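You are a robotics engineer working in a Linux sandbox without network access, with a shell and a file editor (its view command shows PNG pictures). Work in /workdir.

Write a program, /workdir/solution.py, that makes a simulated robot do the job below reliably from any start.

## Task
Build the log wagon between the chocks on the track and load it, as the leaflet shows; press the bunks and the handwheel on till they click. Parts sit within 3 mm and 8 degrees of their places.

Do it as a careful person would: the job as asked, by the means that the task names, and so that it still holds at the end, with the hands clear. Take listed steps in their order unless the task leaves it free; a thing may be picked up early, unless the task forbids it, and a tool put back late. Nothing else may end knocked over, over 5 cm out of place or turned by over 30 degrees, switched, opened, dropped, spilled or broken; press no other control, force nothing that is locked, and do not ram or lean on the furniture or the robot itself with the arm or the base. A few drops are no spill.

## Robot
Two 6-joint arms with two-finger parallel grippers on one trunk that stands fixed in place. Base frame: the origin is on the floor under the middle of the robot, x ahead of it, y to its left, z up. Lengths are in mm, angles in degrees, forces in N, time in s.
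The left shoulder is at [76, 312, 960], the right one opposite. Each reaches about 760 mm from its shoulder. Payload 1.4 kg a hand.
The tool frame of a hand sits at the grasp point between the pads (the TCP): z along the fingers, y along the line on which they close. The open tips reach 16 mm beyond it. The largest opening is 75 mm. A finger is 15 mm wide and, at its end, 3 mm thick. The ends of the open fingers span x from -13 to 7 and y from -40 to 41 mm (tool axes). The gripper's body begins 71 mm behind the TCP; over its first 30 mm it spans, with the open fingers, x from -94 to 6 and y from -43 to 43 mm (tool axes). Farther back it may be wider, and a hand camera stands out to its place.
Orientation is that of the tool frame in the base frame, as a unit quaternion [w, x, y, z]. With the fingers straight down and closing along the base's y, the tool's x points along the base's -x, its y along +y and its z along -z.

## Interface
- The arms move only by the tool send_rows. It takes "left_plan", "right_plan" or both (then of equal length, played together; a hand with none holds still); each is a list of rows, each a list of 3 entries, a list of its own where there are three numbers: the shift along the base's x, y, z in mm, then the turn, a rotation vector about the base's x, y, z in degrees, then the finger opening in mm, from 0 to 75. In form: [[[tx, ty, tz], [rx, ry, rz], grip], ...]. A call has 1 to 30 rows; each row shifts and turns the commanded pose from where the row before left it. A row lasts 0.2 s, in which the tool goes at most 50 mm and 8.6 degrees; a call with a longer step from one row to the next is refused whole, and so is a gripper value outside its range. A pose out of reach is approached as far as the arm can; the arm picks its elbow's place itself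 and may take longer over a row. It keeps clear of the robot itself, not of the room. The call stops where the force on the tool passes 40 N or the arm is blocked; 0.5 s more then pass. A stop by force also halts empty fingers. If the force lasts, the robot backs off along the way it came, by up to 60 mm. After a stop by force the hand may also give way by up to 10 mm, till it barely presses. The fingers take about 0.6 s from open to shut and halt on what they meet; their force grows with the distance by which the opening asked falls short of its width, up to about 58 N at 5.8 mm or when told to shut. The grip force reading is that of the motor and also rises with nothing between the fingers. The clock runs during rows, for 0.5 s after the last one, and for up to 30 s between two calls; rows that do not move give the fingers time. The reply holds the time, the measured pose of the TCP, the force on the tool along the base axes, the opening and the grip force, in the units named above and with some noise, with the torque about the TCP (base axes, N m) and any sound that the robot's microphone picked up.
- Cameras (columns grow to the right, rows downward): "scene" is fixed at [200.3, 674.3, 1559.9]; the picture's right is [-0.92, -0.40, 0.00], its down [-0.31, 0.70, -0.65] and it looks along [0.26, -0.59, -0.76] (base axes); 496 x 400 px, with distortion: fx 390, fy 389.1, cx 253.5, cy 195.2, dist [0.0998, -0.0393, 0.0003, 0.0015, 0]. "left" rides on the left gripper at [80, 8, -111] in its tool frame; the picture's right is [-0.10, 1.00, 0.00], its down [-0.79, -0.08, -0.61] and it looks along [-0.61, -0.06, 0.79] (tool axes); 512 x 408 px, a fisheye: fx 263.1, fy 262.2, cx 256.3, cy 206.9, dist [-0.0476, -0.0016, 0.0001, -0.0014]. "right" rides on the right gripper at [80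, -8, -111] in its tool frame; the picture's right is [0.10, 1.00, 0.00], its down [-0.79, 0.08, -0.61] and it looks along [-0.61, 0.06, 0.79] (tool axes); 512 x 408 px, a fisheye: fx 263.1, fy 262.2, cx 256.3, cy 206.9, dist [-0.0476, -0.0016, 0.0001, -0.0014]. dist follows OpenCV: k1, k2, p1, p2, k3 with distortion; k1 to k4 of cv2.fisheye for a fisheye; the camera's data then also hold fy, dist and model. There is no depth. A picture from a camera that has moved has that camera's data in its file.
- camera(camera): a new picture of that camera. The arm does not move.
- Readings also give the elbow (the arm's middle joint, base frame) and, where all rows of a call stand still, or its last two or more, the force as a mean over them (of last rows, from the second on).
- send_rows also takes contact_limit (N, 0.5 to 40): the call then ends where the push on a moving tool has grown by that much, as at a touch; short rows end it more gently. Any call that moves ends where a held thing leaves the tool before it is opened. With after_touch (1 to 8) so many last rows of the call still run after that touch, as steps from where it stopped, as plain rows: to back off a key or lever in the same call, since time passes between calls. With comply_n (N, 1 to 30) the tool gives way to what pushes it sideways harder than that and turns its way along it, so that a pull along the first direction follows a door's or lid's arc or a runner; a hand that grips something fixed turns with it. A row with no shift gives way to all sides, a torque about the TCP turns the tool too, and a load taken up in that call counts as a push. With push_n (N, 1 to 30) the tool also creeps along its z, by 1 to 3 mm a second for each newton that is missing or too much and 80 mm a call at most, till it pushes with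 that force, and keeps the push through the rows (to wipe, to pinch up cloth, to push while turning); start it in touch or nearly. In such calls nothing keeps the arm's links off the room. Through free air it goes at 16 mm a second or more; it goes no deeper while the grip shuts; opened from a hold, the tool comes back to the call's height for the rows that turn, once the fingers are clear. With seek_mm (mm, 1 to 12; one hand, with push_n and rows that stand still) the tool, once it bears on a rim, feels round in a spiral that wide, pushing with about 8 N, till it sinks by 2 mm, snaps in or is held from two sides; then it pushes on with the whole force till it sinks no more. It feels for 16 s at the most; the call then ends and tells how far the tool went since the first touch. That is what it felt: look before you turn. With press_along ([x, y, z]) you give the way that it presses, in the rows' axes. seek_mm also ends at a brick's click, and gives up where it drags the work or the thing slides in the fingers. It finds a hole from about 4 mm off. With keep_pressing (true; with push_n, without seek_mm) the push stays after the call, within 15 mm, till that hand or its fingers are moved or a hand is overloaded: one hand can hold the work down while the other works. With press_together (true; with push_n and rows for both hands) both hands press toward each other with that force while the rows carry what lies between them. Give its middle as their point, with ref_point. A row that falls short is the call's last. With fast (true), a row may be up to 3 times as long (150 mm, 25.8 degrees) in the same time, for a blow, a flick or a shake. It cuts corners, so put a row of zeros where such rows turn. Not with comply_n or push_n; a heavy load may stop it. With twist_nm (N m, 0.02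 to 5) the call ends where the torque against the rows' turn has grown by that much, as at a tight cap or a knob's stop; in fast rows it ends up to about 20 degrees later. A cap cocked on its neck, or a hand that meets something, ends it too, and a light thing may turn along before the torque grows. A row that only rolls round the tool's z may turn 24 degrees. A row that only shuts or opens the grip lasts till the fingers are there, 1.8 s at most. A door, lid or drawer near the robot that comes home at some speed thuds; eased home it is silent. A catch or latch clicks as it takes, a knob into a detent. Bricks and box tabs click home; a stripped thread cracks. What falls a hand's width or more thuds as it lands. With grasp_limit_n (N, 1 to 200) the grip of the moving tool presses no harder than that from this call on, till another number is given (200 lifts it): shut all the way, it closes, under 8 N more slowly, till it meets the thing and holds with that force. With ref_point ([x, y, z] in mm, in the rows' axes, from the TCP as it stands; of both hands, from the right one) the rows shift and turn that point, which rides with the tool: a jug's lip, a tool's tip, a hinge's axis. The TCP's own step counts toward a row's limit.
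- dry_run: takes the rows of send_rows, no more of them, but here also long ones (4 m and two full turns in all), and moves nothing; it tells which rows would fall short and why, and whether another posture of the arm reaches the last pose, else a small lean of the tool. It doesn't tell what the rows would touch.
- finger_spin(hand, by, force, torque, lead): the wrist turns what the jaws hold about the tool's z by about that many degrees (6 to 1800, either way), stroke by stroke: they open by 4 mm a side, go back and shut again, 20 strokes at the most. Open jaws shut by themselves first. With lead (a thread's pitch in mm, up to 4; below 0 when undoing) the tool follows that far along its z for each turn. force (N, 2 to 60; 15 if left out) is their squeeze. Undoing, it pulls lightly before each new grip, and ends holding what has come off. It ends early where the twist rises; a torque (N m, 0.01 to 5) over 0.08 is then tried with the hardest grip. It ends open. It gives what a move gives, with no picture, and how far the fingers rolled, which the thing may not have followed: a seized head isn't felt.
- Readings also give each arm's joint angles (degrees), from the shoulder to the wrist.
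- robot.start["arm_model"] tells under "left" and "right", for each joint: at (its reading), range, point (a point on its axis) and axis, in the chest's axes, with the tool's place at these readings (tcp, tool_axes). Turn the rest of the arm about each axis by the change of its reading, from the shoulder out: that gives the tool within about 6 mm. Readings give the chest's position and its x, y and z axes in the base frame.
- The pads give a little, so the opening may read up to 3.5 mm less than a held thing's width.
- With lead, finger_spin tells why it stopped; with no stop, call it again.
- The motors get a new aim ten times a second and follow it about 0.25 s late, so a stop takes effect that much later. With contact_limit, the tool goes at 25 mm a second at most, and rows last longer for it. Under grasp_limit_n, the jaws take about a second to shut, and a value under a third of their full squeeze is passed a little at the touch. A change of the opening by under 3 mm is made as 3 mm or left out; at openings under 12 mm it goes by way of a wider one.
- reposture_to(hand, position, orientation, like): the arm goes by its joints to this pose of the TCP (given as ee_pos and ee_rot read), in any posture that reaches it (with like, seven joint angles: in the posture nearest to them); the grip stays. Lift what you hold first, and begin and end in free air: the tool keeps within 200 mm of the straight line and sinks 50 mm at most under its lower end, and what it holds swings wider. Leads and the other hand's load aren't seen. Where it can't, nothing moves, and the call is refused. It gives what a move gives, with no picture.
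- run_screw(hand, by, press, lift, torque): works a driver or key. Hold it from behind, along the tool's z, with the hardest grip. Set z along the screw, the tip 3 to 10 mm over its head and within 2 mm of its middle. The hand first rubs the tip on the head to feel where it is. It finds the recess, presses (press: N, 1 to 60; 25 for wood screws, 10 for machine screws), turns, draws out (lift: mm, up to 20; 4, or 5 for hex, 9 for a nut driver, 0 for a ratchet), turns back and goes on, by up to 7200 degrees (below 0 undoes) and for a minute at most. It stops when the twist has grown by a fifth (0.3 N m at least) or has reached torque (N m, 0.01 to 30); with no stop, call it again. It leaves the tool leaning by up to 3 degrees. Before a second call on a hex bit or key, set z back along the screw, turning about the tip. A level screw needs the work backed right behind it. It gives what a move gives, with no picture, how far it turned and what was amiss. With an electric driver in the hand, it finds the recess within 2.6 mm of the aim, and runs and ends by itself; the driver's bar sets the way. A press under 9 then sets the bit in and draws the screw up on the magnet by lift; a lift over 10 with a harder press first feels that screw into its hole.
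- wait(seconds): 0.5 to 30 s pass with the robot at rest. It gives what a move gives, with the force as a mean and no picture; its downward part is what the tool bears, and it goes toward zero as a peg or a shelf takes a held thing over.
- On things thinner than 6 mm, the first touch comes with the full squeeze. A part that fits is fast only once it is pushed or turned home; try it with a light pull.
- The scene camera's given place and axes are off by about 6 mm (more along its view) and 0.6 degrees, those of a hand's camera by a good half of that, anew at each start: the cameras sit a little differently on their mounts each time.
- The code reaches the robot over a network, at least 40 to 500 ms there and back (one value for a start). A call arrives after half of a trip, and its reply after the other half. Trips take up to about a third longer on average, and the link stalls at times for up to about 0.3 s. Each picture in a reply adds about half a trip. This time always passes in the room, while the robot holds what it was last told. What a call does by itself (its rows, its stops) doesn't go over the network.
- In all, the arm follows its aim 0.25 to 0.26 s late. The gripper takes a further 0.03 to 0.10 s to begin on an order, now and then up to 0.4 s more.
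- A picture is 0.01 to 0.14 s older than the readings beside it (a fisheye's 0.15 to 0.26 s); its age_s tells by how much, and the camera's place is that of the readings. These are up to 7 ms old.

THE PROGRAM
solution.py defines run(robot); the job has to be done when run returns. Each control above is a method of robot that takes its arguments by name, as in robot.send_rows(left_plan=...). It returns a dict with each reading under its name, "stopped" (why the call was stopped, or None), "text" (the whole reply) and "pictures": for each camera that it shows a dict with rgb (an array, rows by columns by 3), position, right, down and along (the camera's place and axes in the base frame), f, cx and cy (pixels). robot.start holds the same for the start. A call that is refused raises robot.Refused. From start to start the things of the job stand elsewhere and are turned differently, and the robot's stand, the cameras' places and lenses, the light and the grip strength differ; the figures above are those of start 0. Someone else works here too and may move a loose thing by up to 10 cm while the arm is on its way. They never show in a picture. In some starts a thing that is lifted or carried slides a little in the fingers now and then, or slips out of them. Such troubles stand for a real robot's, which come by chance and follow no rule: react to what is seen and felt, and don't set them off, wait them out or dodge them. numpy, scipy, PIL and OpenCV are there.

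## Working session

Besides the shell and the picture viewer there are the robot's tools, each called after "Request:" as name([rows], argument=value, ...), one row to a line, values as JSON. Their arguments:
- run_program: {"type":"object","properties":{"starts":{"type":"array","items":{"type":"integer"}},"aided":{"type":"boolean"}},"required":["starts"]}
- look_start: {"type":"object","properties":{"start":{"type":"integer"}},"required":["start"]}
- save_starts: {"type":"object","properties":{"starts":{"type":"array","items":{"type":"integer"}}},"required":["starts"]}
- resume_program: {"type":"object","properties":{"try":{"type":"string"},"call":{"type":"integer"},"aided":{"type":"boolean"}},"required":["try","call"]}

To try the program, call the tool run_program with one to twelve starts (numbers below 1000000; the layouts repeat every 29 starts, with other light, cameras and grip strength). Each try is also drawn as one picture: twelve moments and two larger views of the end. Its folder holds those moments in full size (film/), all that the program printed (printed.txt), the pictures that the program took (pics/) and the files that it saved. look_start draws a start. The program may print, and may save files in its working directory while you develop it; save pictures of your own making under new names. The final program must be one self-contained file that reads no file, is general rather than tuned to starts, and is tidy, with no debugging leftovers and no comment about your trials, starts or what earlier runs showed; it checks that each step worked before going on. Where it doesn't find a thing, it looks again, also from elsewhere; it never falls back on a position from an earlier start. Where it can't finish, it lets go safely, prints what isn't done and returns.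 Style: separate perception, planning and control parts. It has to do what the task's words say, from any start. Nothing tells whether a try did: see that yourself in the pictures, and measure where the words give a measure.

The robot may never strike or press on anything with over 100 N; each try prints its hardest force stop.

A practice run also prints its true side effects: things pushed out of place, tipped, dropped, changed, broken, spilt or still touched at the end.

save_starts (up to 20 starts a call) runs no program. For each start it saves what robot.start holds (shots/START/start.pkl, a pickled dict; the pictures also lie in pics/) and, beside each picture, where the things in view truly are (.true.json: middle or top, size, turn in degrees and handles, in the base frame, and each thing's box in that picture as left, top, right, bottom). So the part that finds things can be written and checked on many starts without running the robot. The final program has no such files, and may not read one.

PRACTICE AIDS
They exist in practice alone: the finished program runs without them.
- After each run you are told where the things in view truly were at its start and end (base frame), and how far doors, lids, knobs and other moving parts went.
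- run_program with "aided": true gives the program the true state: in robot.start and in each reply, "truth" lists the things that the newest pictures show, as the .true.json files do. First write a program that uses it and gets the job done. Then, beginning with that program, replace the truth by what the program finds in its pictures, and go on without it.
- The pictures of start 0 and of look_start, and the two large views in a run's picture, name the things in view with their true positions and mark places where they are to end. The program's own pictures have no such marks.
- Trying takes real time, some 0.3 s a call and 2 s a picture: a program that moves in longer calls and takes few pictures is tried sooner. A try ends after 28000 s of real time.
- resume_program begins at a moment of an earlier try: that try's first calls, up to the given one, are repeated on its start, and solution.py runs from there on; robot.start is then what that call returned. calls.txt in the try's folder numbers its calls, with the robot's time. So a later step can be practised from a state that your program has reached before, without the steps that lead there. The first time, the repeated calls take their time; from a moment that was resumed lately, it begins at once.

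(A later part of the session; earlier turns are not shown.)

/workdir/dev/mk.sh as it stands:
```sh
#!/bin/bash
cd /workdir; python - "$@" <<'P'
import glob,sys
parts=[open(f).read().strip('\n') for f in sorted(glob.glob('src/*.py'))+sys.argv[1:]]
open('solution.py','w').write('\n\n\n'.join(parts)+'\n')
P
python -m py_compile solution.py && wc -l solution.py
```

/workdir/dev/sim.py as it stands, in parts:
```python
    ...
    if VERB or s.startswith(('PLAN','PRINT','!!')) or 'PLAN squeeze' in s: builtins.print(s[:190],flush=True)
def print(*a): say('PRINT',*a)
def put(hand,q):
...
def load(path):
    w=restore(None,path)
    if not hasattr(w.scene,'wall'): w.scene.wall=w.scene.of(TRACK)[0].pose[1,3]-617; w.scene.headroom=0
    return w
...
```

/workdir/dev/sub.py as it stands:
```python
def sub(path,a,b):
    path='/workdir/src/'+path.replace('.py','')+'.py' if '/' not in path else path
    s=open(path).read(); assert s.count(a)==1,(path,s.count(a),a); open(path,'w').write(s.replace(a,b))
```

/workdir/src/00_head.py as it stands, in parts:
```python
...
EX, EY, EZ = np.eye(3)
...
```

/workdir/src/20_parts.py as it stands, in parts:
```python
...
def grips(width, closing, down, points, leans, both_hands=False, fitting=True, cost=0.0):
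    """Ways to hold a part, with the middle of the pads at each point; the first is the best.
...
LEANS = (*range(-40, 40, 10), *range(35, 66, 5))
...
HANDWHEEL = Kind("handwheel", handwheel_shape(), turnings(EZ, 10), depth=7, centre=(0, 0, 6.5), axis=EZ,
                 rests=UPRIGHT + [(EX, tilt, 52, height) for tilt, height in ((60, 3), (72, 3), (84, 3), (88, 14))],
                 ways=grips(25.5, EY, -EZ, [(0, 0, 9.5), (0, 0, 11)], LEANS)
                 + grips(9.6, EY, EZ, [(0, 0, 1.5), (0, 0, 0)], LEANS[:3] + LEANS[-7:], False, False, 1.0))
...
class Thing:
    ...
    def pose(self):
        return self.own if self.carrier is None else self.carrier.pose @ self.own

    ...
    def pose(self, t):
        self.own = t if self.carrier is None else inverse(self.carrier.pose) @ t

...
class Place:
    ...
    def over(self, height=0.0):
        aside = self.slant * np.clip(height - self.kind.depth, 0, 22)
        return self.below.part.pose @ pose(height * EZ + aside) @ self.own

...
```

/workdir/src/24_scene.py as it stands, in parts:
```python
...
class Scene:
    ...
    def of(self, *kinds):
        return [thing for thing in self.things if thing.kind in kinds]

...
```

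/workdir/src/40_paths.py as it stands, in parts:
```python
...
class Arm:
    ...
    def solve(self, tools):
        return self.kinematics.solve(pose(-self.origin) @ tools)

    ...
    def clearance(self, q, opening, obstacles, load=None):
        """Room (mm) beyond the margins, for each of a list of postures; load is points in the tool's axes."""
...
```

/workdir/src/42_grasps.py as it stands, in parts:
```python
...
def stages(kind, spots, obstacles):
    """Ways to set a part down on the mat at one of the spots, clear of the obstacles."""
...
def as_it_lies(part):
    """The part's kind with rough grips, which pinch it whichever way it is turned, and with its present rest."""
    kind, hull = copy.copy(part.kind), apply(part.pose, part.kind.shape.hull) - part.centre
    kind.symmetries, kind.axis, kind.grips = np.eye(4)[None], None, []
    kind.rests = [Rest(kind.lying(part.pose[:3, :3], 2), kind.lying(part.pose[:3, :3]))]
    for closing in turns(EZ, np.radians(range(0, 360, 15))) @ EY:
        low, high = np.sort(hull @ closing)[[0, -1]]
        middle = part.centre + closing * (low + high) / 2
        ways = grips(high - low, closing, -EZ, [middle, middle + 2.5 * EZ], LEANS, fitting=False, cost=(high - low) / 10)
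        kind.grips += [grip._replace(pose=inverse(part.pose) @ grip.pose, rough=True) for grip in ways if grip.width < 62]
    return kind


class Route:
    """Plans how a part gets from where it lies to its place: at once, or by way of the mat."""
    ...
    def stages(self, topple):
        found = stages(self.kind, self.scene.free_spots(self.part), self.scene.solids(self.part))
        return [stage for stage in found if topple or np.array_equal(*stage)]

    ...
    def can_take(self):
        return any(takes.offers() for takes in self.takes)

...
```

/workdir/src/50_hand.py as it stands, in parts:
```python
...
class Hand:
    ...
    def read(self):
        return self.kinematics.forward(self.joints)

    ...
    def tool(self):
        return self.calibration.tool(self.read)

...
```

```bash
cd /workdir && grep -E "FIND (handwheel|coupler)|refine (handwheel|coupler)" runs/040_start13/log.txt runs/040_start24/log.txt | cut -c1-200 | head -30; grep -E "PLAN (handwheel|right coupler|left coupler)" runs/040_start13/log.txt runs/040_start24/log.txt | cut -c1-220 | head; grep -hE "^PLAN (handwheel|right coupler|left coupler)" /tmp/sim/13.txt /tmp/sim/24.txt | head -12 | cut -c1-200
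```

```text
runs/040_start13/log.txt:[39 15s]      refine coupler [580.73 283.49 755.66] s0.70 p0.43 up 1.00 5 2.1s
runs/040_start13/log.txt:[39 16s]      refine coupler [449.3  292.42 755.55] s0.75 p0.48 up 1.00 4 1.2s
runs/040_start13/log.txt:[39 16s] FIND coupler 2 9 views -> [array([449.3 , 292.42, 755.55]), array([580.73, 283.49, 755.66])] 1
runs/040_start13/log.txt:[39 17s]      refine handwheel [641.89 328.38 755.59] s0.45 p0.27 up 0.53 5 0.5s
runs/040_start13/log.txt:[39 19s]      refine handwheel [644.53 329.9  744.51] s0.35 p0.30 up 0.81 5 1.8s
runs/040_start13/log.txt:[39 20s]      refine handwheel [636.01 333.62 755.97] s0.33 p0.18 up 0.78 5 1.4s
runs/040_start13/log.txt:[39 22s]      refine handwheel [645.63 331.51 750.55] s0.56 p0.30 up 0.52 5 1.0s
runs/040_start13/log.txt:[39 23s]      refine handwheel [645.66 331.57 750.54] s0.56 p0.30 up 0.52 5 1.5s
runs/040_start13/log.txt:[39 24s]      refine handwheel [644.4  334.26 752.22] s0.52 p0.28 up 0.52 5 1.0s
runs/040_start13/log.txt:[39 26s]      refine handwheel [642.58 339.98 747.09] s0.32 p0.20 up 0.94 5 1.6s
runs/040_start13/log.txt:[39 27s]      refine handwheel [640.28 335.74 758.57] s0.39 p0.27 up 0.66 5 1.1s
runs/040_start13/log.txt:[39 28s]      refine handwheel [646.11 330.7  749.85] s0.54 p0.30 up 0.51 5 1.5s
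runs/040_start13/log.txt:[39 28s] FIND handwheel 1 9 views -> [array([645.66, 331.57, 750.54])] 3
runs/040_start13/log.txt:[511 127s]      refine handwheel [385.53 105.8  749.54] s0.51 p0.39 up 0.61 5 1.7s
runs/040_start13/log.txt:[511 128s]      refine handwheel [385.63 105.43 749.49] s0.49 p0.39 up 0.62 5 1.2s
runs/040_start13/log.txt:[511 130s]      refine handwheel [386.41  98.2  750.52] s0.32 p0.32 up 0.66 5 1.5s
runs/040_start13/log.txt:[511 132s]      refine handwheel [385.77 105.41 749.23] s0.48 p0.39 up 0.62 5 1.9s
runs/040_start13/log.txt:[511 134s]      refine handwheel [382.83 109.94 751.82] s0.46 p0.36 up 0.48 5 1.7s
runs/040_start13/log.txt:[511 135s]      refine handwheel [386.02 105.44 748.73] s0.48 p0.41 up 0.62 5 1.2s
runs/040_start13/log.txt:[511 137s]      refine handwheel [385.63 105.76 749.34] s0.51 p0.39 up 0.61 5 1.7s
runs/040_start13/log.txt:[511 137s] FIND handwheel 1 6 views -> [array([385.63, 105.76, 749.34])] 3
runs/040_start24/log.txt:[38 16s]      refine coupler [575.45 364.21 755.44] s0.66 p0.46 up 1.00 5 2.1s
runs/040_start24/log.txt:[38 17s]      refine coupler [793.78 390.11 747.62] s0.59 p0.32 up 1.00 5 1.0s
runs/040_start24/log.txt:[38 18s]      refine coupler [793.77 390.1  747.62] s0.59 p0.32 up 1.00 5 1.1s
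runs/040_start24/log.txt:[38 21s]      refine coupler [572.43 366.37 762.08] s0.36 p0.55 up 0.47 5 2.4s
runs/040_start24/log.txt:[38 24s]      refine coupler [793.76 390.11 747.63] s0.59 p0.32 up 1.00 5 1.7s
runs/040_start24/log.txt:[38 25s]      refine coupler [575.71 386.51 755.31] s0.37 p0.27 up 1.00 5 1.2s
runs/040_start24/log.txt:[38 26s] FIND coupler 2 9 views -> [array([575.45, 364.21, 755.44]), array([793.76, 390.11, 747.63])] 6
runs/040_start24/log.txt:[38 27s]      refine handwheel [720.33 368.98 748.89] s0.60 p0.75 up 1.00 5 0.7s
runs/040_start24/log.txt:[38 28s]      refine handwheel [720.36 368.94 748.86] s0.60 p0.75 up 1.00 5 0.8s
runs/040_start13/log.txt:[203 68s] PLAN left coupler [580.73 283.49 755.66] left cost 0.8 take [ 0.13 -0.11 -0.99] 34 put [-0.    0.17 -0.99] 26 stage None 2.3s
runs/040_start13/log.txt:[262 91s] PLAN right coupler [449.3  292.42 755.55] left cost 3.1 take [-0.02 -0.19 -0.98] 55 put [-0.09 -0.15 -0.98] 51 stage [424.    -9.74 742.  ] 11.5s
runs/040_start13/log.txt:[290 94s] PLAN right coupler [424.68  -9.02 747.9 ] right cost 2.2 take [ 0.43 -0.28 -0.86] 34 put [-0.    0.5  -0.87] 26 stage None 0.5s
runs/040_start13/log.txt:[472 122s] PLAN handwheel [645.66 331.57 750.54] left cost 7.5 take [ 0.5  -0.   -0.87] 29 put [ 0.5  -0.   -0.87] 31 stage [377.99 107.21 747.31] 2.0s
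runs/040_start13/log.txt:[511 140s] PLAN handwheel [385.63 105.76 749.34] right cost 3.7 take [ 0.04  0.13 -0.99] 42 put [ 0.8  -0.15 -0.58] 34 stage None 3.0s
PLAN left coupler [580.73 283.49 755.66] left cost 1.4 take [ 0.26 -0.21 -0.94] 34 put [-0.    0.34 -0.94] 26 stage None 1.8s
PLAN right coupler [449.3  292.42 755.55] left cost 4.0 take [-0.02 -0.35 -0.93] 55 put [ 0.3  -0.17 -0.94] 51 stage [424.    90.26 742.  ] 8.5s
PLAN right coupler [424.01  90.27 748.  ] right cost 2.4 take [ 0.32  0.56 -0.77] 34 put [-0.    0.64 -0.77] 26 stage None 0.9s
PLAN handwheel NONE 0.8s
PLAN handwheel NONE 0.8s
PLAN handwheel NONE 0.8s
PLAN handwheel NONE 0.8s
PLAN left coupler [575.45 364.21 755.44] left cost 6.8 take [ 0. -0. -1.] 25 put [ 0.14 -0.   -0.99] 26 stage None 2.7s
PLAN right coupler NONE 0.1s
PLAN right coupler NONE 0.7s
PLAN right coupler NONE 0.7s
PLAN right coupler NONE 0.7s
```

```bash
cd /workdir && cat src/22_find.py
```

```text
# ======================================================================================================
# Perception: finding things
# ======================================================================================================

# Colours beside the mat's, as (log red/green, log blue/green, log green): in the light, in shade, and their spread.
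PAINTS = {"mat": ((0.0, 0.0, 0.2), (0.04, -0.03, -0.8), 0.06), "board": ((0.5, -0.09, 0.5), (0.55, -0.2, -0.6), 0.028),
          "oak": ((0.6, -0.22, 0.25), (0.68, -0.45, -0.8), 0.028), "bark": ((0.57, -0.01, -0.3), (0.65, -0.25, -1.4), 0.028),
          "red": ((0.98, 0.05, -0.5), (1.22, -0.33, -1.8), 0.09), "black": ((0.46, 0.11, -0.6), (0.55, -0.2, -1.6), 0.035),
          "brass": ((0.42, -0.33, -0.3), (0.64, -1.0, -0.2), 0.06), "steel": ((0.39, 0.16, 0.7), (0.42, 0.08, -0.45), 0.035)}


def paint_shares(view):
    """For each paint a picture of how likely each pixel is to show it (0 to 255)."""
    logs = np.log(view.tone + 3)
    logs -= np.median(logs[view.mat], 0) if view.mat.sum() > 500 else np.log([82, 116, 92], dtype=np.float32)
    colour = np.stack([logs[..., 0] - logs[..., 1], 0.6 * (logs[..., 2] - logs[..., 1]), 0.2 * logs[..., 1]])
    grain = (0.5 * view.noise / (view.tone[..., 1] + 3)) ** 2
    odds = {}
    for name, (lit, shaded, spread) in PAINTS.items():
        lit, shaded = np.float32([lit, shaded]) * np.float32([1, 0.6, 0.2])
        off, way = colour - lit[:, None, None], shaded - lit
        off -= np.clip(np.tensordot(way / (way @ way), off, 1), 0, 1) * way[:, None, None]
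        odds[name] = (1 + (off ** 2).sum(0) / (spread ** 2 + grain) / 6) ** -5
    total = sum(odds.values()) + 0.03
    odds["dark"] = odds["bark"] + odds["black"]
    return {name: (255 * value / total).astype(np.uint8) for name, value in odds.items()}


def open_sight(view):
    """A picture that is 255 where the camera sees past its own hand."""
    rays = view.lens.pixel_rays[2::4, 2::4]
    points = apply(view.pose, 400 * rays.reshape(-1, 3))
    free = view.shows(view.project(points)) & ~view.fingers_hide(points)
    free = cv2.erode(255 * free.reshape(rays.shape[:2]).astype(np.uint8), np.ones((2, 2), np.uint8))
    return cv2.resize(free, (view.lens.width, view.lens.height))


def evidence(views, points, paint):
    """How far the views agree that each point has the paint (0 to 1), and how many of them see it."""
    padded = np.resize(points, (len(points) // 500 + 1, 500, 3)).astype(np.float32)
    total, seen = np.zeros((2, *padded.shape[:2]), np.float32)
    for view in views:
        if view.paints is None:
            view.paints, view.sight = paint_shares(view), open_sight(view)
        local = (padded - view.pose[:3, 3].astype(np.float32)) @ view.pose[:3, :3].astype(np.float32)
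        pixels = view.lens.project(local)
        weight = sample(view.sight, pixels) / (255 + (local ** 2).sum(2) ** 2 / 1e8)
        total, seen = total + weight * sample(view.paints[paint], pixels) / 255, seen + weight
    return (total / (seen + 0.3)).ravel()[:len(points)], seen.ravel()[:len(points)]


def scattered(body, grain, low, high, count):
    """Points, spread evenly, whose distance from the body lies between low and high."""
    hull = sharp_edges(body, 10.0)[:, 0]
    axes = [np.arange(a - high, b + high, grain * 0.7) for a, b in zip(hull.min(0), hull.max(0))]
    points = np.stack(np.meshgrid(*axes), -1).reshape(-1, 3)
    distance = body.distance(points)
    return thinned(points[(distance > low) & (distance < high)], count)


def painted(body, paint, grain, count, halo=0.6):
    """Marks that tell a body of one paint: points within it that have the paint, and points round it that don't."""
    return [(scattered(body, grain, -99, -0.25 * grain, count), paint, 1.0),
            (scattered(body, grain, 1.5 * grain, 2.2 * grain, count), paint, -halo)]


def edging(half_x, half_y, z, count=40):
    """Marks that tell a slab on the mat by its rim."""
    def rim(grown, height):
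        x, y = half_x + grown, half_y + grown
        corners = np.array([(x, y, height), (-x, y, height), (-x, -y, height), (x, -y, height)])
        return np.concatenate([np.linspace(corners[k - 1], corners[k], count // 4, endpoint=False) for k in range(4)])

    return [(rim(9, 0), "mat", 0.6), (rim(-6, z), "mat", -0.6)]


def stances(tilts, step, sweep=360):
    """Turns of a thing that stands at each (axis, angle) of tilt and faces each way."""
    return [about(EZ, yaw) @ about(axis, angle) for axis, angle in tilts for yaw in range(0, sweep, step)]


def rolled(kind, axis, angles):
    return [pose(kind.centre) @ spun(axis, angle) @ pose(-kind.centre) for angle in angles]


Look = collections.namedtuple("Look", "grain marks stances likenesses play least paint")
LEVEL = [(EX, 0)]
RAILS = np.array([(x, 24 * side, 25) for x in np.linspace(-130, 130, 14) for side in SIDES])
RIM = circle(np.array([0, 0, 10.5]), 11.7, 6.0)[0]
LOOKS = {
    TRACK: Look(5, edging(140, 55, 10) + [(RAILS, "brass", 1.0)], stances(LEVEL, 3, 180), [np.eye(4)], 0.01, 0.35, 0.55),
    LEAFLET: Look(7, edging(97, 210, 1), [about(EZ, yaw) for yaw in range(-15, 16, 3)], [np.eye(4)], 0.5, 0.25, 0.0),
    LOG_BOARD: Look(6, edging(110, 145, 8) + [(edging(98, 133, 8)[1][0], "board", 0.5)], stances(LEVEL, 3, 180),
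                    [np.eye(4)], 0.01, 0.4, 0.44),
    FRAME_BOARD: Look(6, edging(90, 145, 8) + [(edging(86, 141, 8)[1][0], "board", 0.5)], stances(LEVEL, 3, 180),
                      turnings(EZ, 180), 0.01, 0.4, 0.46),
    FRAME: Look(4, painted(union(box(both_ways(100), y, (31, 42)) for y in ((-38, -30), (-7, 7), (30, 38))), "red", 4, 45)
                + [(np.array([(98 * s, y, 38) for s in SIDES for y in (-20, 20)]), "red", 0.3)]
                + [(np.array([(s * STAFF[0], s * STAFF[1], z) for z in (56, 62, 68)]), "dark", 0.3 * s) for s in SIDES],
                stances(LEVEL, 4, 180) + stances([(EY, 8), (EY, 16), (EX, 14)], 5), turnings(EZ, 180), 8, 0.5, 0.5),
    LOG: Look(4, painted(LOG.shape.body, "dark", 4, 30), stances(LEVEL, 6, 180) + stances([(EY, 12)], 8), [np.eye(4)], 8, 0.4, 0.2),
    STAKE: Look(2.5, painted(cylinder((0, 0, 10), (0, 0, 60), 3.6), "black", 2.5, 16),
                [np.eye(3)] + stances([(EY, 12)], 60) + stances([(EY, a) for a in (65, 78, 90, 102)], 9),
                [np.eye(4), *rolled(STAKE, EX, [180])], 10, 0.5, 0.2),
    COUPLER: Look(2.5, painted(COUPLER.shape.body, "black", 2.5, 20), stances(LEVEL + [(EX, 90)], 12, 180) + stances([(EY, 20)], 15),
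                  [flip @ roll for flip in turnings(EZ, 180) for roll in rolled(COUPLER, EX, (0, 90, 180, 270))], 15, 0.5, 0.15),
    HANDWHEEL: Look(2.5, [(np.r_[RIM, [(0, 0, 11), (0, 0, 8)]], "brass", 1.0), (RIM * [1.7, 1.7, 1], "brass", -1.0)],
                    [np.eye(3)] + stances([(EY, 35)], 45), [np.eye(4), pose((0, 0, 20.5), about(EX, 180))], 15, 0.4, 0.2),
    BUNK: Look(3, painted(BUNK.shape.body, "oak", 3, 26) + [(np.array([(0, 35 * s, 14) for s in SIDES]), "dark", 0.2)],
               stances(LEVEL, 8, 180) + stances([(EX, 10), (EX, 22)], 8),
               rolled(BUNK, EY, (0, 25, -25, 65, -65, 90, -90, 180)), 12, 0.55, 0.3),
    WHEELSET: Look(2.5, [(np.array([(0, y, 1) for y in (-35, -31, -16, -8, 0, 8, 16, 31, 35)]), "steel", 0.8),
                         (np.array([(x, 24.5 * s, 15 - abs(x) / 4) for s in SIDES for x in (-5, 0, 5)]), "steel", 0.4),
                         (np.array([(x, y, 1) for x in (-9, 9) for y in (-10, 0, 10)]), "steel", -0.8),
                         (np.array([(0, y, z) for y in (-44, 44) for z in (0, 9)] + [(0, 0, 12)]), "steel", -0.5)],
                   stances(LEVEL, 10, 180) + stances([(EX, a) for a in (12, 25)], 10)
                   + stances([(EX, a) for a in (45, 68, 85)], 18), [np.eye(4)], 12, 0.33, 0.38),
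}


def sunk(kind, t, others, depth):
    """Whether a thing would reach into other solids even if it were so much higher. A stake may stand in a hole."""
    raised = apply(t, kind.shape.skin) + (depth + kind.depth * (kind is STAKE)) * EZ
    return kind not in LANDMARKS and (others.distance(raised) < -2.5).mean() > 0.02


def likely_poses(kind, views, low, high, taken, count):
    """Poses at which the paints tell of such a thing, the likeliest first.

    Its origin is sought between low and high in x and y, its lowest point between them in z."""
    look = LOOKS[kind]
    marks = np.concatenate([points for points, _, _ in look.marks])
    margin = np.linalg.norm(marks, axis=1).max() + look.grain
    lifts = np.array([-(kind.shape.hull @ rot[2]).min() * (look.play >= 1) for rot in look.stances])
    heights = np.array([marks @ rot[2] + lift for rot, lift in zip(look.stances, lifts)])
    corner = np.r_[low[:2] - margin, low[2] + min(heights.min(), lifts.min()) - 2 * look.grain]
    top = np.r_[high[:2] + margin, high[2] + max(heights.max(), lifts.max()) + 2 * look.grain]
    x, y, z = (np.arange(a, b + look.grain, look.grain) for a, b in zip(corner, top))
    grid = np.stack(np.meshgrid(z, y, x, indexing="ij")[::-1], -1).reshape(-1, 3)
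    volumes = {(paint, False): evidence(views, grid, paint)[0] for paint in {paint for _, paint, _ in look.marks}}
    for paint, _ in list(volumes):
        volume = volumes[paint, True] = volumes[paint, False].copy()
        lit = np.nonzero(volume > 0.15)[0]
        for part in np.array_split(lit, len(lit) // 2000 + 1) if len(lit) else ():
            volume[part[taken.distance(grid[part]) < 1.5]] = 0
    layer, strides = len(x) * len(y), np.array([1, len(x), len(x) * len(y)])
    best, which, level = np.full(layer, -9.0, np.float32), np.zeros(layer, int), np.zeros(layer, int)
    for k, (rot, lift) in enumerate(zip(look.stances, lifts)):
        first, last = np.round((np.array([low[2], high[2]]) + lift - z[0]) / look.grain).astype(int)
        score = np.zeros((last + 1 - first) * layer, np.float32)
        for points, paint, weight in look.marks:
            starts = first * layer + np.round(points @ rot.T / look.grain).astype(int) @ strides
            total = np.zeros_like(score)
            for start in starts:
                total += volumes[paint, weight > 0][start:start + len(score)]
            score += np.float32(weight / len(points)) * total
        score = score.reshape(-1, layer) * (1.0 if rot[2, 2] > 0.999 else 0.85 + 0.1 * abs(rot[2, 2]))
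        better = score.max(0) > best
        best[better], which[better], level[better] = score.max(0)[better], k, first + score[:, better].argmax(0)
    best[~((grid[:layer, :2] >= low[:2]) & (grid[:layer, :2] <= high[:2])).all(1)] = -9
    found = []
    while len(found) < count and best.max() > max(0.06, 0.2 * found[0][0] if found else 0):
        cell = best.argmax()
        t, radius = pose(grid[cell + level[cell] * layer], look.stances[which[cell]]), 2 * look.grain
        distance = np.linalg.norm(grid[:layer, :2] - grid[cell, :2], axis=1)
        if not sunk(kind, t, taken, 1.6 * look.grain):
            found.append((best[cell], t))
            radius = max(3 * look.grain, 0.3 * margin)
            best[(distance < 70) & (best > 0)] *= 0.9
        best[distance < radius] = -9
    return [t for _, t in found]


def paint_score(kind, t, views):
    return sum(weight * evidence(views, apply(t, points), paint)[0].mean() for points, paint, weight in LOOKS[kind].marks)


def best_views(views, point, count=5):
    """The nearest and surest views that show a point."""
    point = np.array([point])
    showing = [view for view in views if view.shows(view.project(point))[0] and not view.fingers_hide(point)[0]]
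    return sorted(showing, key=lambda view: np.linalg.norm(view.pose[:3, 3] - point) + 250 * view.doubt(point[0]))[:count]


def slides(kind, t, shares):
    """The pose moved both ways along the thing's length, by these shares of it."""
    sizes = np.ptp(kind.shape.hull, axis=0)
    return [t @ pose(side * share * sizes * (sizes == sizes.max())) for share in shares for side in SIDES]


def nudges(kind, t, sizes):
    """The pose shifted, and turned about the thing's middle, both ways along each axis by these sizes (mm, degrees)."""
    middle = pose(apply(t, kind.centre))
    steps = np.diag(sizes * np.array([1, 1, 1, *[np.pi / 180] * 3]))[np.array(sizes) > 0.1]
    return [nudged(middle, side * step) @ inverse(middle) @ t for step in steps for side in SIDES]


def refine(kind, t, views, others):
    """The best fit of the kind's shape near a likely pose, or near one that looks alike, resting on something."""
    look, others = LOOKS[kind], others.near(t[:3, 3], 220)
    spread = [2 * look.grain] * 2 + [min(look.play, 2 * look.grain), look.play, look.play, 12]
    prior, loose = spread_prior(spread), kind not in LANDMARKS

    def merit(fit):
        skin = apply(fit.pose, kind.shape.skin)
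        afloat = abs(min(others.distance(skin).min(), skin[:, 2].min() - MAT_Z))
        upright = fit.pose[2, 2] * (kind in (BUNK, COUPLER, HANDWHEEL))
        return fit.support + 0.3 * paint_score(kind, fit.pose, views) + 0.02 * upright - 0.015 * np.clip(afloat - 1.5, 0, 8)

    def alike(first):
        return [first @ other for other in look.likenesses if kind is not STAKE or (first @ other)[2, 2] > -0.5]

    fit = best_fit(kind.shape, alike(t if loose else pose((*t[:2, 3], MAT_Z), t[:3, :3])), views, prior, others, merit)
    for _ in range(3):
        paint = paint_score(kind, fit.pose, views) - look.paint
        if fit.support < look.least - 0.2 and paint < 0.25 or paint < -0.15:
            break
        guesses = alike(fit.pose) + slides(kind, fit.pose, (0.05, 0.12) if loose else ())
        guesses += nudges(kind, fit.pose, spread * np.array([0.7, 0.7, 0.7, 1, 1, 1] if loose else [0.7, 0.7, 0, 0, 0, 0]))
        fit, before = max(best_fit(kind.shape, guesses, views, prior, others, merit), fit, key=merit), fit
        if merit(fit) < merit(before) + 0.02:
            break
    fit.merit = merit(fit)
    return fit


def apart(kind, poses, others):
    """Those of the poses at which a thing would lie neither in other solids nor in one at an earlier pose."""
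    kept = []
    for t in poses:
        if (others.distance(apply(t, LOOKS[kind].marks[0][0])) < 0).mean() < 0.2:
            kept.append(t)
            others = others + kind.shape.body.at(t)
    return kept


def find(kind, views, low, high, count, others, hints=(), margin=0.0):
    """Up to so many things of a kind between two corners, apart from the other things' solids.

    Gives their poses, and the spots where there seemed to be one though no fit bore it out."""
    look, rated, doubtful = LOOKS[kind], [], []
    for t in [*hints] or likely_poses(kind, views, np.array(low, float), np.array(high, float), others, 2 * count + 7):
        sure = [other for merit, other in rated if merit > look.least + 0.3]
        if len(apart(kind, sure, others)) >= count and len(rated) + len(doubtful) > count:
            break
        if any(gap(kind.nearest(t, other), other)[0] < 0.6 * kind.radius
               and (kind.shape.body.at(other).distance(apply(t, look.marks[0][0])) < 2).mean() > 0.3 for other in sure):
            continue
        near = best_views(views, apply(t, kind.centre))
        fit = refine(kind, t, near, others) if len(near) >= 2 else Fit(t)
        if sunk(kind, fit.pose, others, 2.0):
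            continue
        if fit.support > look.least + margin and paint_score(kind, fit.pose, near) > look.paint:
            rated.append((fit.merit, fit.pose))
        else:
            doubtful.append(apply(t, kind.centre))
    return apart(kind, [t for _, t in sorted(rated, key=lambda entry: -entry[0])], others)[:count], doubtful
```

```bash
cd /workdir && cat dev/off.py | cut -c1-200; ls runs/040_start13/cp*; cat > /tmp/h13.py <<'E'
import sys; sys.argv=sys.argv[:1]
exec(open('/workdir/dev/sim.py').read())
w=load('runs/040_start13/cp_0472.pkl')
part=w.scene.of(HANDWHEEL)[0]; print(part.pose.round(2))
for t in w.scene.things: print(t.kind.name,t.centre,'%.2f'%t.pose[2,2])
arms=[h.arm for h in w.hands]
place=[p for p in w.places if p.kind is HANDWHEEL][0]
for kind in (part.kind,as_it_lies(part)):
    r=Route(arms,part,kind,place.over() if kind is part.kind else None,w.scene,w.tried)
    T=r.takes[0]
    print('finite',np.isfinite(T.least).sum(),'of',len(T.least),'can take',r.can_take(), 'stages',len(r.stages(True)))
    best=[]
    for k in np.argsort(T.least)[:400]:
        if not np.isfinite(T.least[k]): break
        j=T.costs[k].argmin(); tool=T.tools[k,j]
        room=T.arm.clearance(T.arm.solve(tool[None]),T.ways[k].width+4,T.obstacles)[0]
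        best.append((room,T.least[k],T.ways[k].width,tool[:3,2].round(2).tolist(),tool[:3,1].round(2).tolist(),T.best(k) is not None))
    for b in sorted(best,key=lambda b:-b[0])[:6]: print(b)
E
sed -i 's/^def print(\*a): say/def print(*a): say/' dev/sim.py; python /tmp/h13.py 2>&1 | tail -50 | cut -c1-200
```

```text
exec(open('/workdir/dev/data.py').read())
exec(open('/workdir/dev/dbg.py').read())
sys.tracebacklimit=6
print=builtins.print
def say(*a): builtins.print(*a)
def checkpoint(w,name): pass
runs/040_start13/cp_0056.pkl
runs/040_start13/cp_0104.pkl
runs/040_start13/cp_0146.pkl
runs/040_start13/cp_0203.pkl
runs/040_start13/cp_0262.pkl
runs/040_start13/cp_0290.pkl
runs/040_start13/cp_0349.pkl
runs/040_start13/cp_0377.pkl
runs/040_start13/cp_0427.pkl
runs/040_start13/cp_0472.pkl
runs/040_start13/cp_0511.pkl
runs/040_start13/cp_0577.pkl
runs/040_start13/cp_0631.pkl
runs/040_start13/cp_0782.pkl
runs/040_start13/cp_0865.pkl
runs/040_start13/cp_0913.pkl
runs/040_start13/cp_0985.pkl
runs/040_start13/cp_1037.pkl
runs/040_start13/cp_1062.pkl
PRINT [[  0.52   0.01   0.86 640.1 ]
 [ -0.     1.    -0.01 331.66]
 [ -0.86   0.     0.52 747.18]
 [  0.     0.     0.     1.  ]]
PRINT track [534.84 100.67 741.67] 1.00
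PRINT leaflet [681.81  40.65 761.93] 1.00
PRINT frame board [496.46 372.97 741.75] 1.00
PRINT frame [535.85 100.75 809.72] 1.00
PRINT stake [371.34 333.46 781.89] 1.00
PRINT stake [408.25 330.75 781.96] 1.00
PRINT stake [444.93 327.88 782.55] 1.00
PRINT stake [481.73 325.16 782.53] 1.00
PRINT coupler [535.09 -24.54 801.8 ] 1.00
PRINT coupler [536.46 225.27 803.45] 0.99
PRINT handwheel [645.66 331.57 750.54] 0.52
PRINT log board [ 492.89 -185.41  741.55] 1.00
PRINT log [ 495.16 -185.41  764.89] 0.99
PRINT log [ 550.8  -185.99  765.55] 1.00
PRINT log [ 606.72 -186.48  765.16] 1.00
PRINT bunk [536.09 152.73 822.57] 1.00
PRINT bunk [535.51  48.46 822.58] 1.00
PRINT wheelset [535.47  47.61 783.72] 1.00
PRINT wheelset [534.91 152.81 784.24] 1.00
PRINT finite 0 of 50 can take False stages 343
PRINT finite 136 of 720 can take True stages 84
PRINT (np.float64(0.07691142962896969), np.float64(3.744462204297328e-33), np.float64(25.027417391930612), [0.5, -0.0, -0.87], [-0.0, 1.0, 0.0], True)
PRINT (np.float64(0.022231111773087342), np.float64(3.744462204297328e-33), np.float64(25.027417391930612), [0.57, -0.0, -0.82], [-0.0, 1.0, 0.0], True)
PRINT (np.float64(-0.08880151236424538), np.float64(3.744462204297328e-33), np.float64(25.027417391930612), [0.64, -0.0, -0.77], [-0.0, 1.0, 0.0], False)
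PRINT (np.float64(-0.7156212816142737), np.float64(0.02637707940910841), np.float64(24.676986626742924), [0.48, -0.13, -0.87], [0.26, 0.97, 0.0], False)
PRINT (np.float64(-0.8307666318723532), np.float64(3.744462204297328e-33), np.float64(25.027417391930612), [0.5, -0.0, -0.87], [-0.0, 1.0, 0.0], False)
PRINT (np.float64(-0.9969034052896844), np.float64(3.9833662146200275e-33), np.float64(24.676986626742924), [0.55, -0.15, -0.82], [0.26, 0.97, 0.0], False)
```

```bash
cd /workdir && python - <<'E'
exec(open('/workdir/dev/sub.py').read())
sub('42_grasps','''        ways = grips(high - low, closing, -EZ, [middle, middle + 2.5 * EZ], LEANS, fitting=False, cost=(high - low) / 10)
''','''        points = middle + np.outer((0, 2.5, 4.5), EZ)
        ways = grips(high - low, closing, -EZ, points, LEANS, fitting=False, cost=(high - low) / 10)
''')
E
dev/mk.sh dev/dbg.py; OMP_NUM_THREADS=1 timeout 400 python dev/sim.py runs/040_start13/cp_0056.pkl 2>&1 | cut -c1-170 | sed -n 6,14p; cat /tmp/t8.py | head -40
```

```text
3135 solution.py
PLAN right coupler [424.01  90.27 748.  ] right cost 2.4 take [ 0.32  0.56 -0.77] 34 put [-0.    0.64 -0.77] 26 stage None 1.0s
PLAN left bunk [ 370.47 -298.94  756.07] right cost 0.5 take [ 0.01  0.17 -0.99] 34 put [ 0.  0. -1.] 30 stage [414.    -9.74 742.  ] 0.8s
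PLAN left bunk [413.99  -9.74 749.  ] left cost 0.4 take [ 0.   -0.34 -0.94] 34 put [ 0.34 -0.   -0.94] 26 stage None 0.1s
PLAN right bunk [ 410.67 -225.05  756.91] right cost 1.4 take [ 0.64 -0.   -0.76] 34 put [ 0.64 -0.   -0.77] 26 stage None 0.1s
PLAN handwheel [645.66 331.57 750.54] left cost 4.4 take [ 0.5  -0.   -0.87] 41 put [ 0.5  -0.   -0.87] 31 stage [377.99 107.21 747.31] 1.9s
PLAN handwheel [383.58 107.1  750.67] left cost 2.7 take [-0.07  0.   -1.  ] 42 put [ 0.81  0.14 -0.57] 34 stage None 1.1s
PLAN snapping ('cost 0.0 0.2', [0.32, 0.38, -0.87], [0.17, 0.04, -0.98], [534.0, 153.0, 832.0]) 0.8s
PLAN far stake of the right bunk [408.25 330.75 781.96] left cost 0.1 take [ 0.24  0.25 -0.94] 24 put [ 0.34 -0.   -0.94] 16 stage None 0.2s
PLAN far stake of the left bunk [371.34 333.46 781.89] left cost 0.0 take [ 0.15 -0.09 -0.98] 24 put [ 0.11  0.13 -0.98] 16 stage None 0.1s
import sys; runs=sys.argv[1:]; sys.argv=['x']
exec(open('/workdir/dev/off.py').read())
def say(*a): pass
for r in runs:
    for f in sorted(glob.glob(r+'/f/0[0-7]*.pkl')):
        d,kind,views,others=load_find(f); t0=time.process_time()
        found,doubt=_find(kind,views,d['low'],d['high'],d['count'],others,d['hints'])
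        a=[apply(t,kind.centre) for t in found]; b=[apply(t,kind.centre) for t in d['found']]
        same=len(a)==len(b) and all(min(np.linalg.norm(x-y) for y in b)<1.5 for x in a)
        if not same: builtins.print(f,'DIFF',a,b,len(doubt),'%.0fs'%(time.process_time()-t0),flush=True)
```

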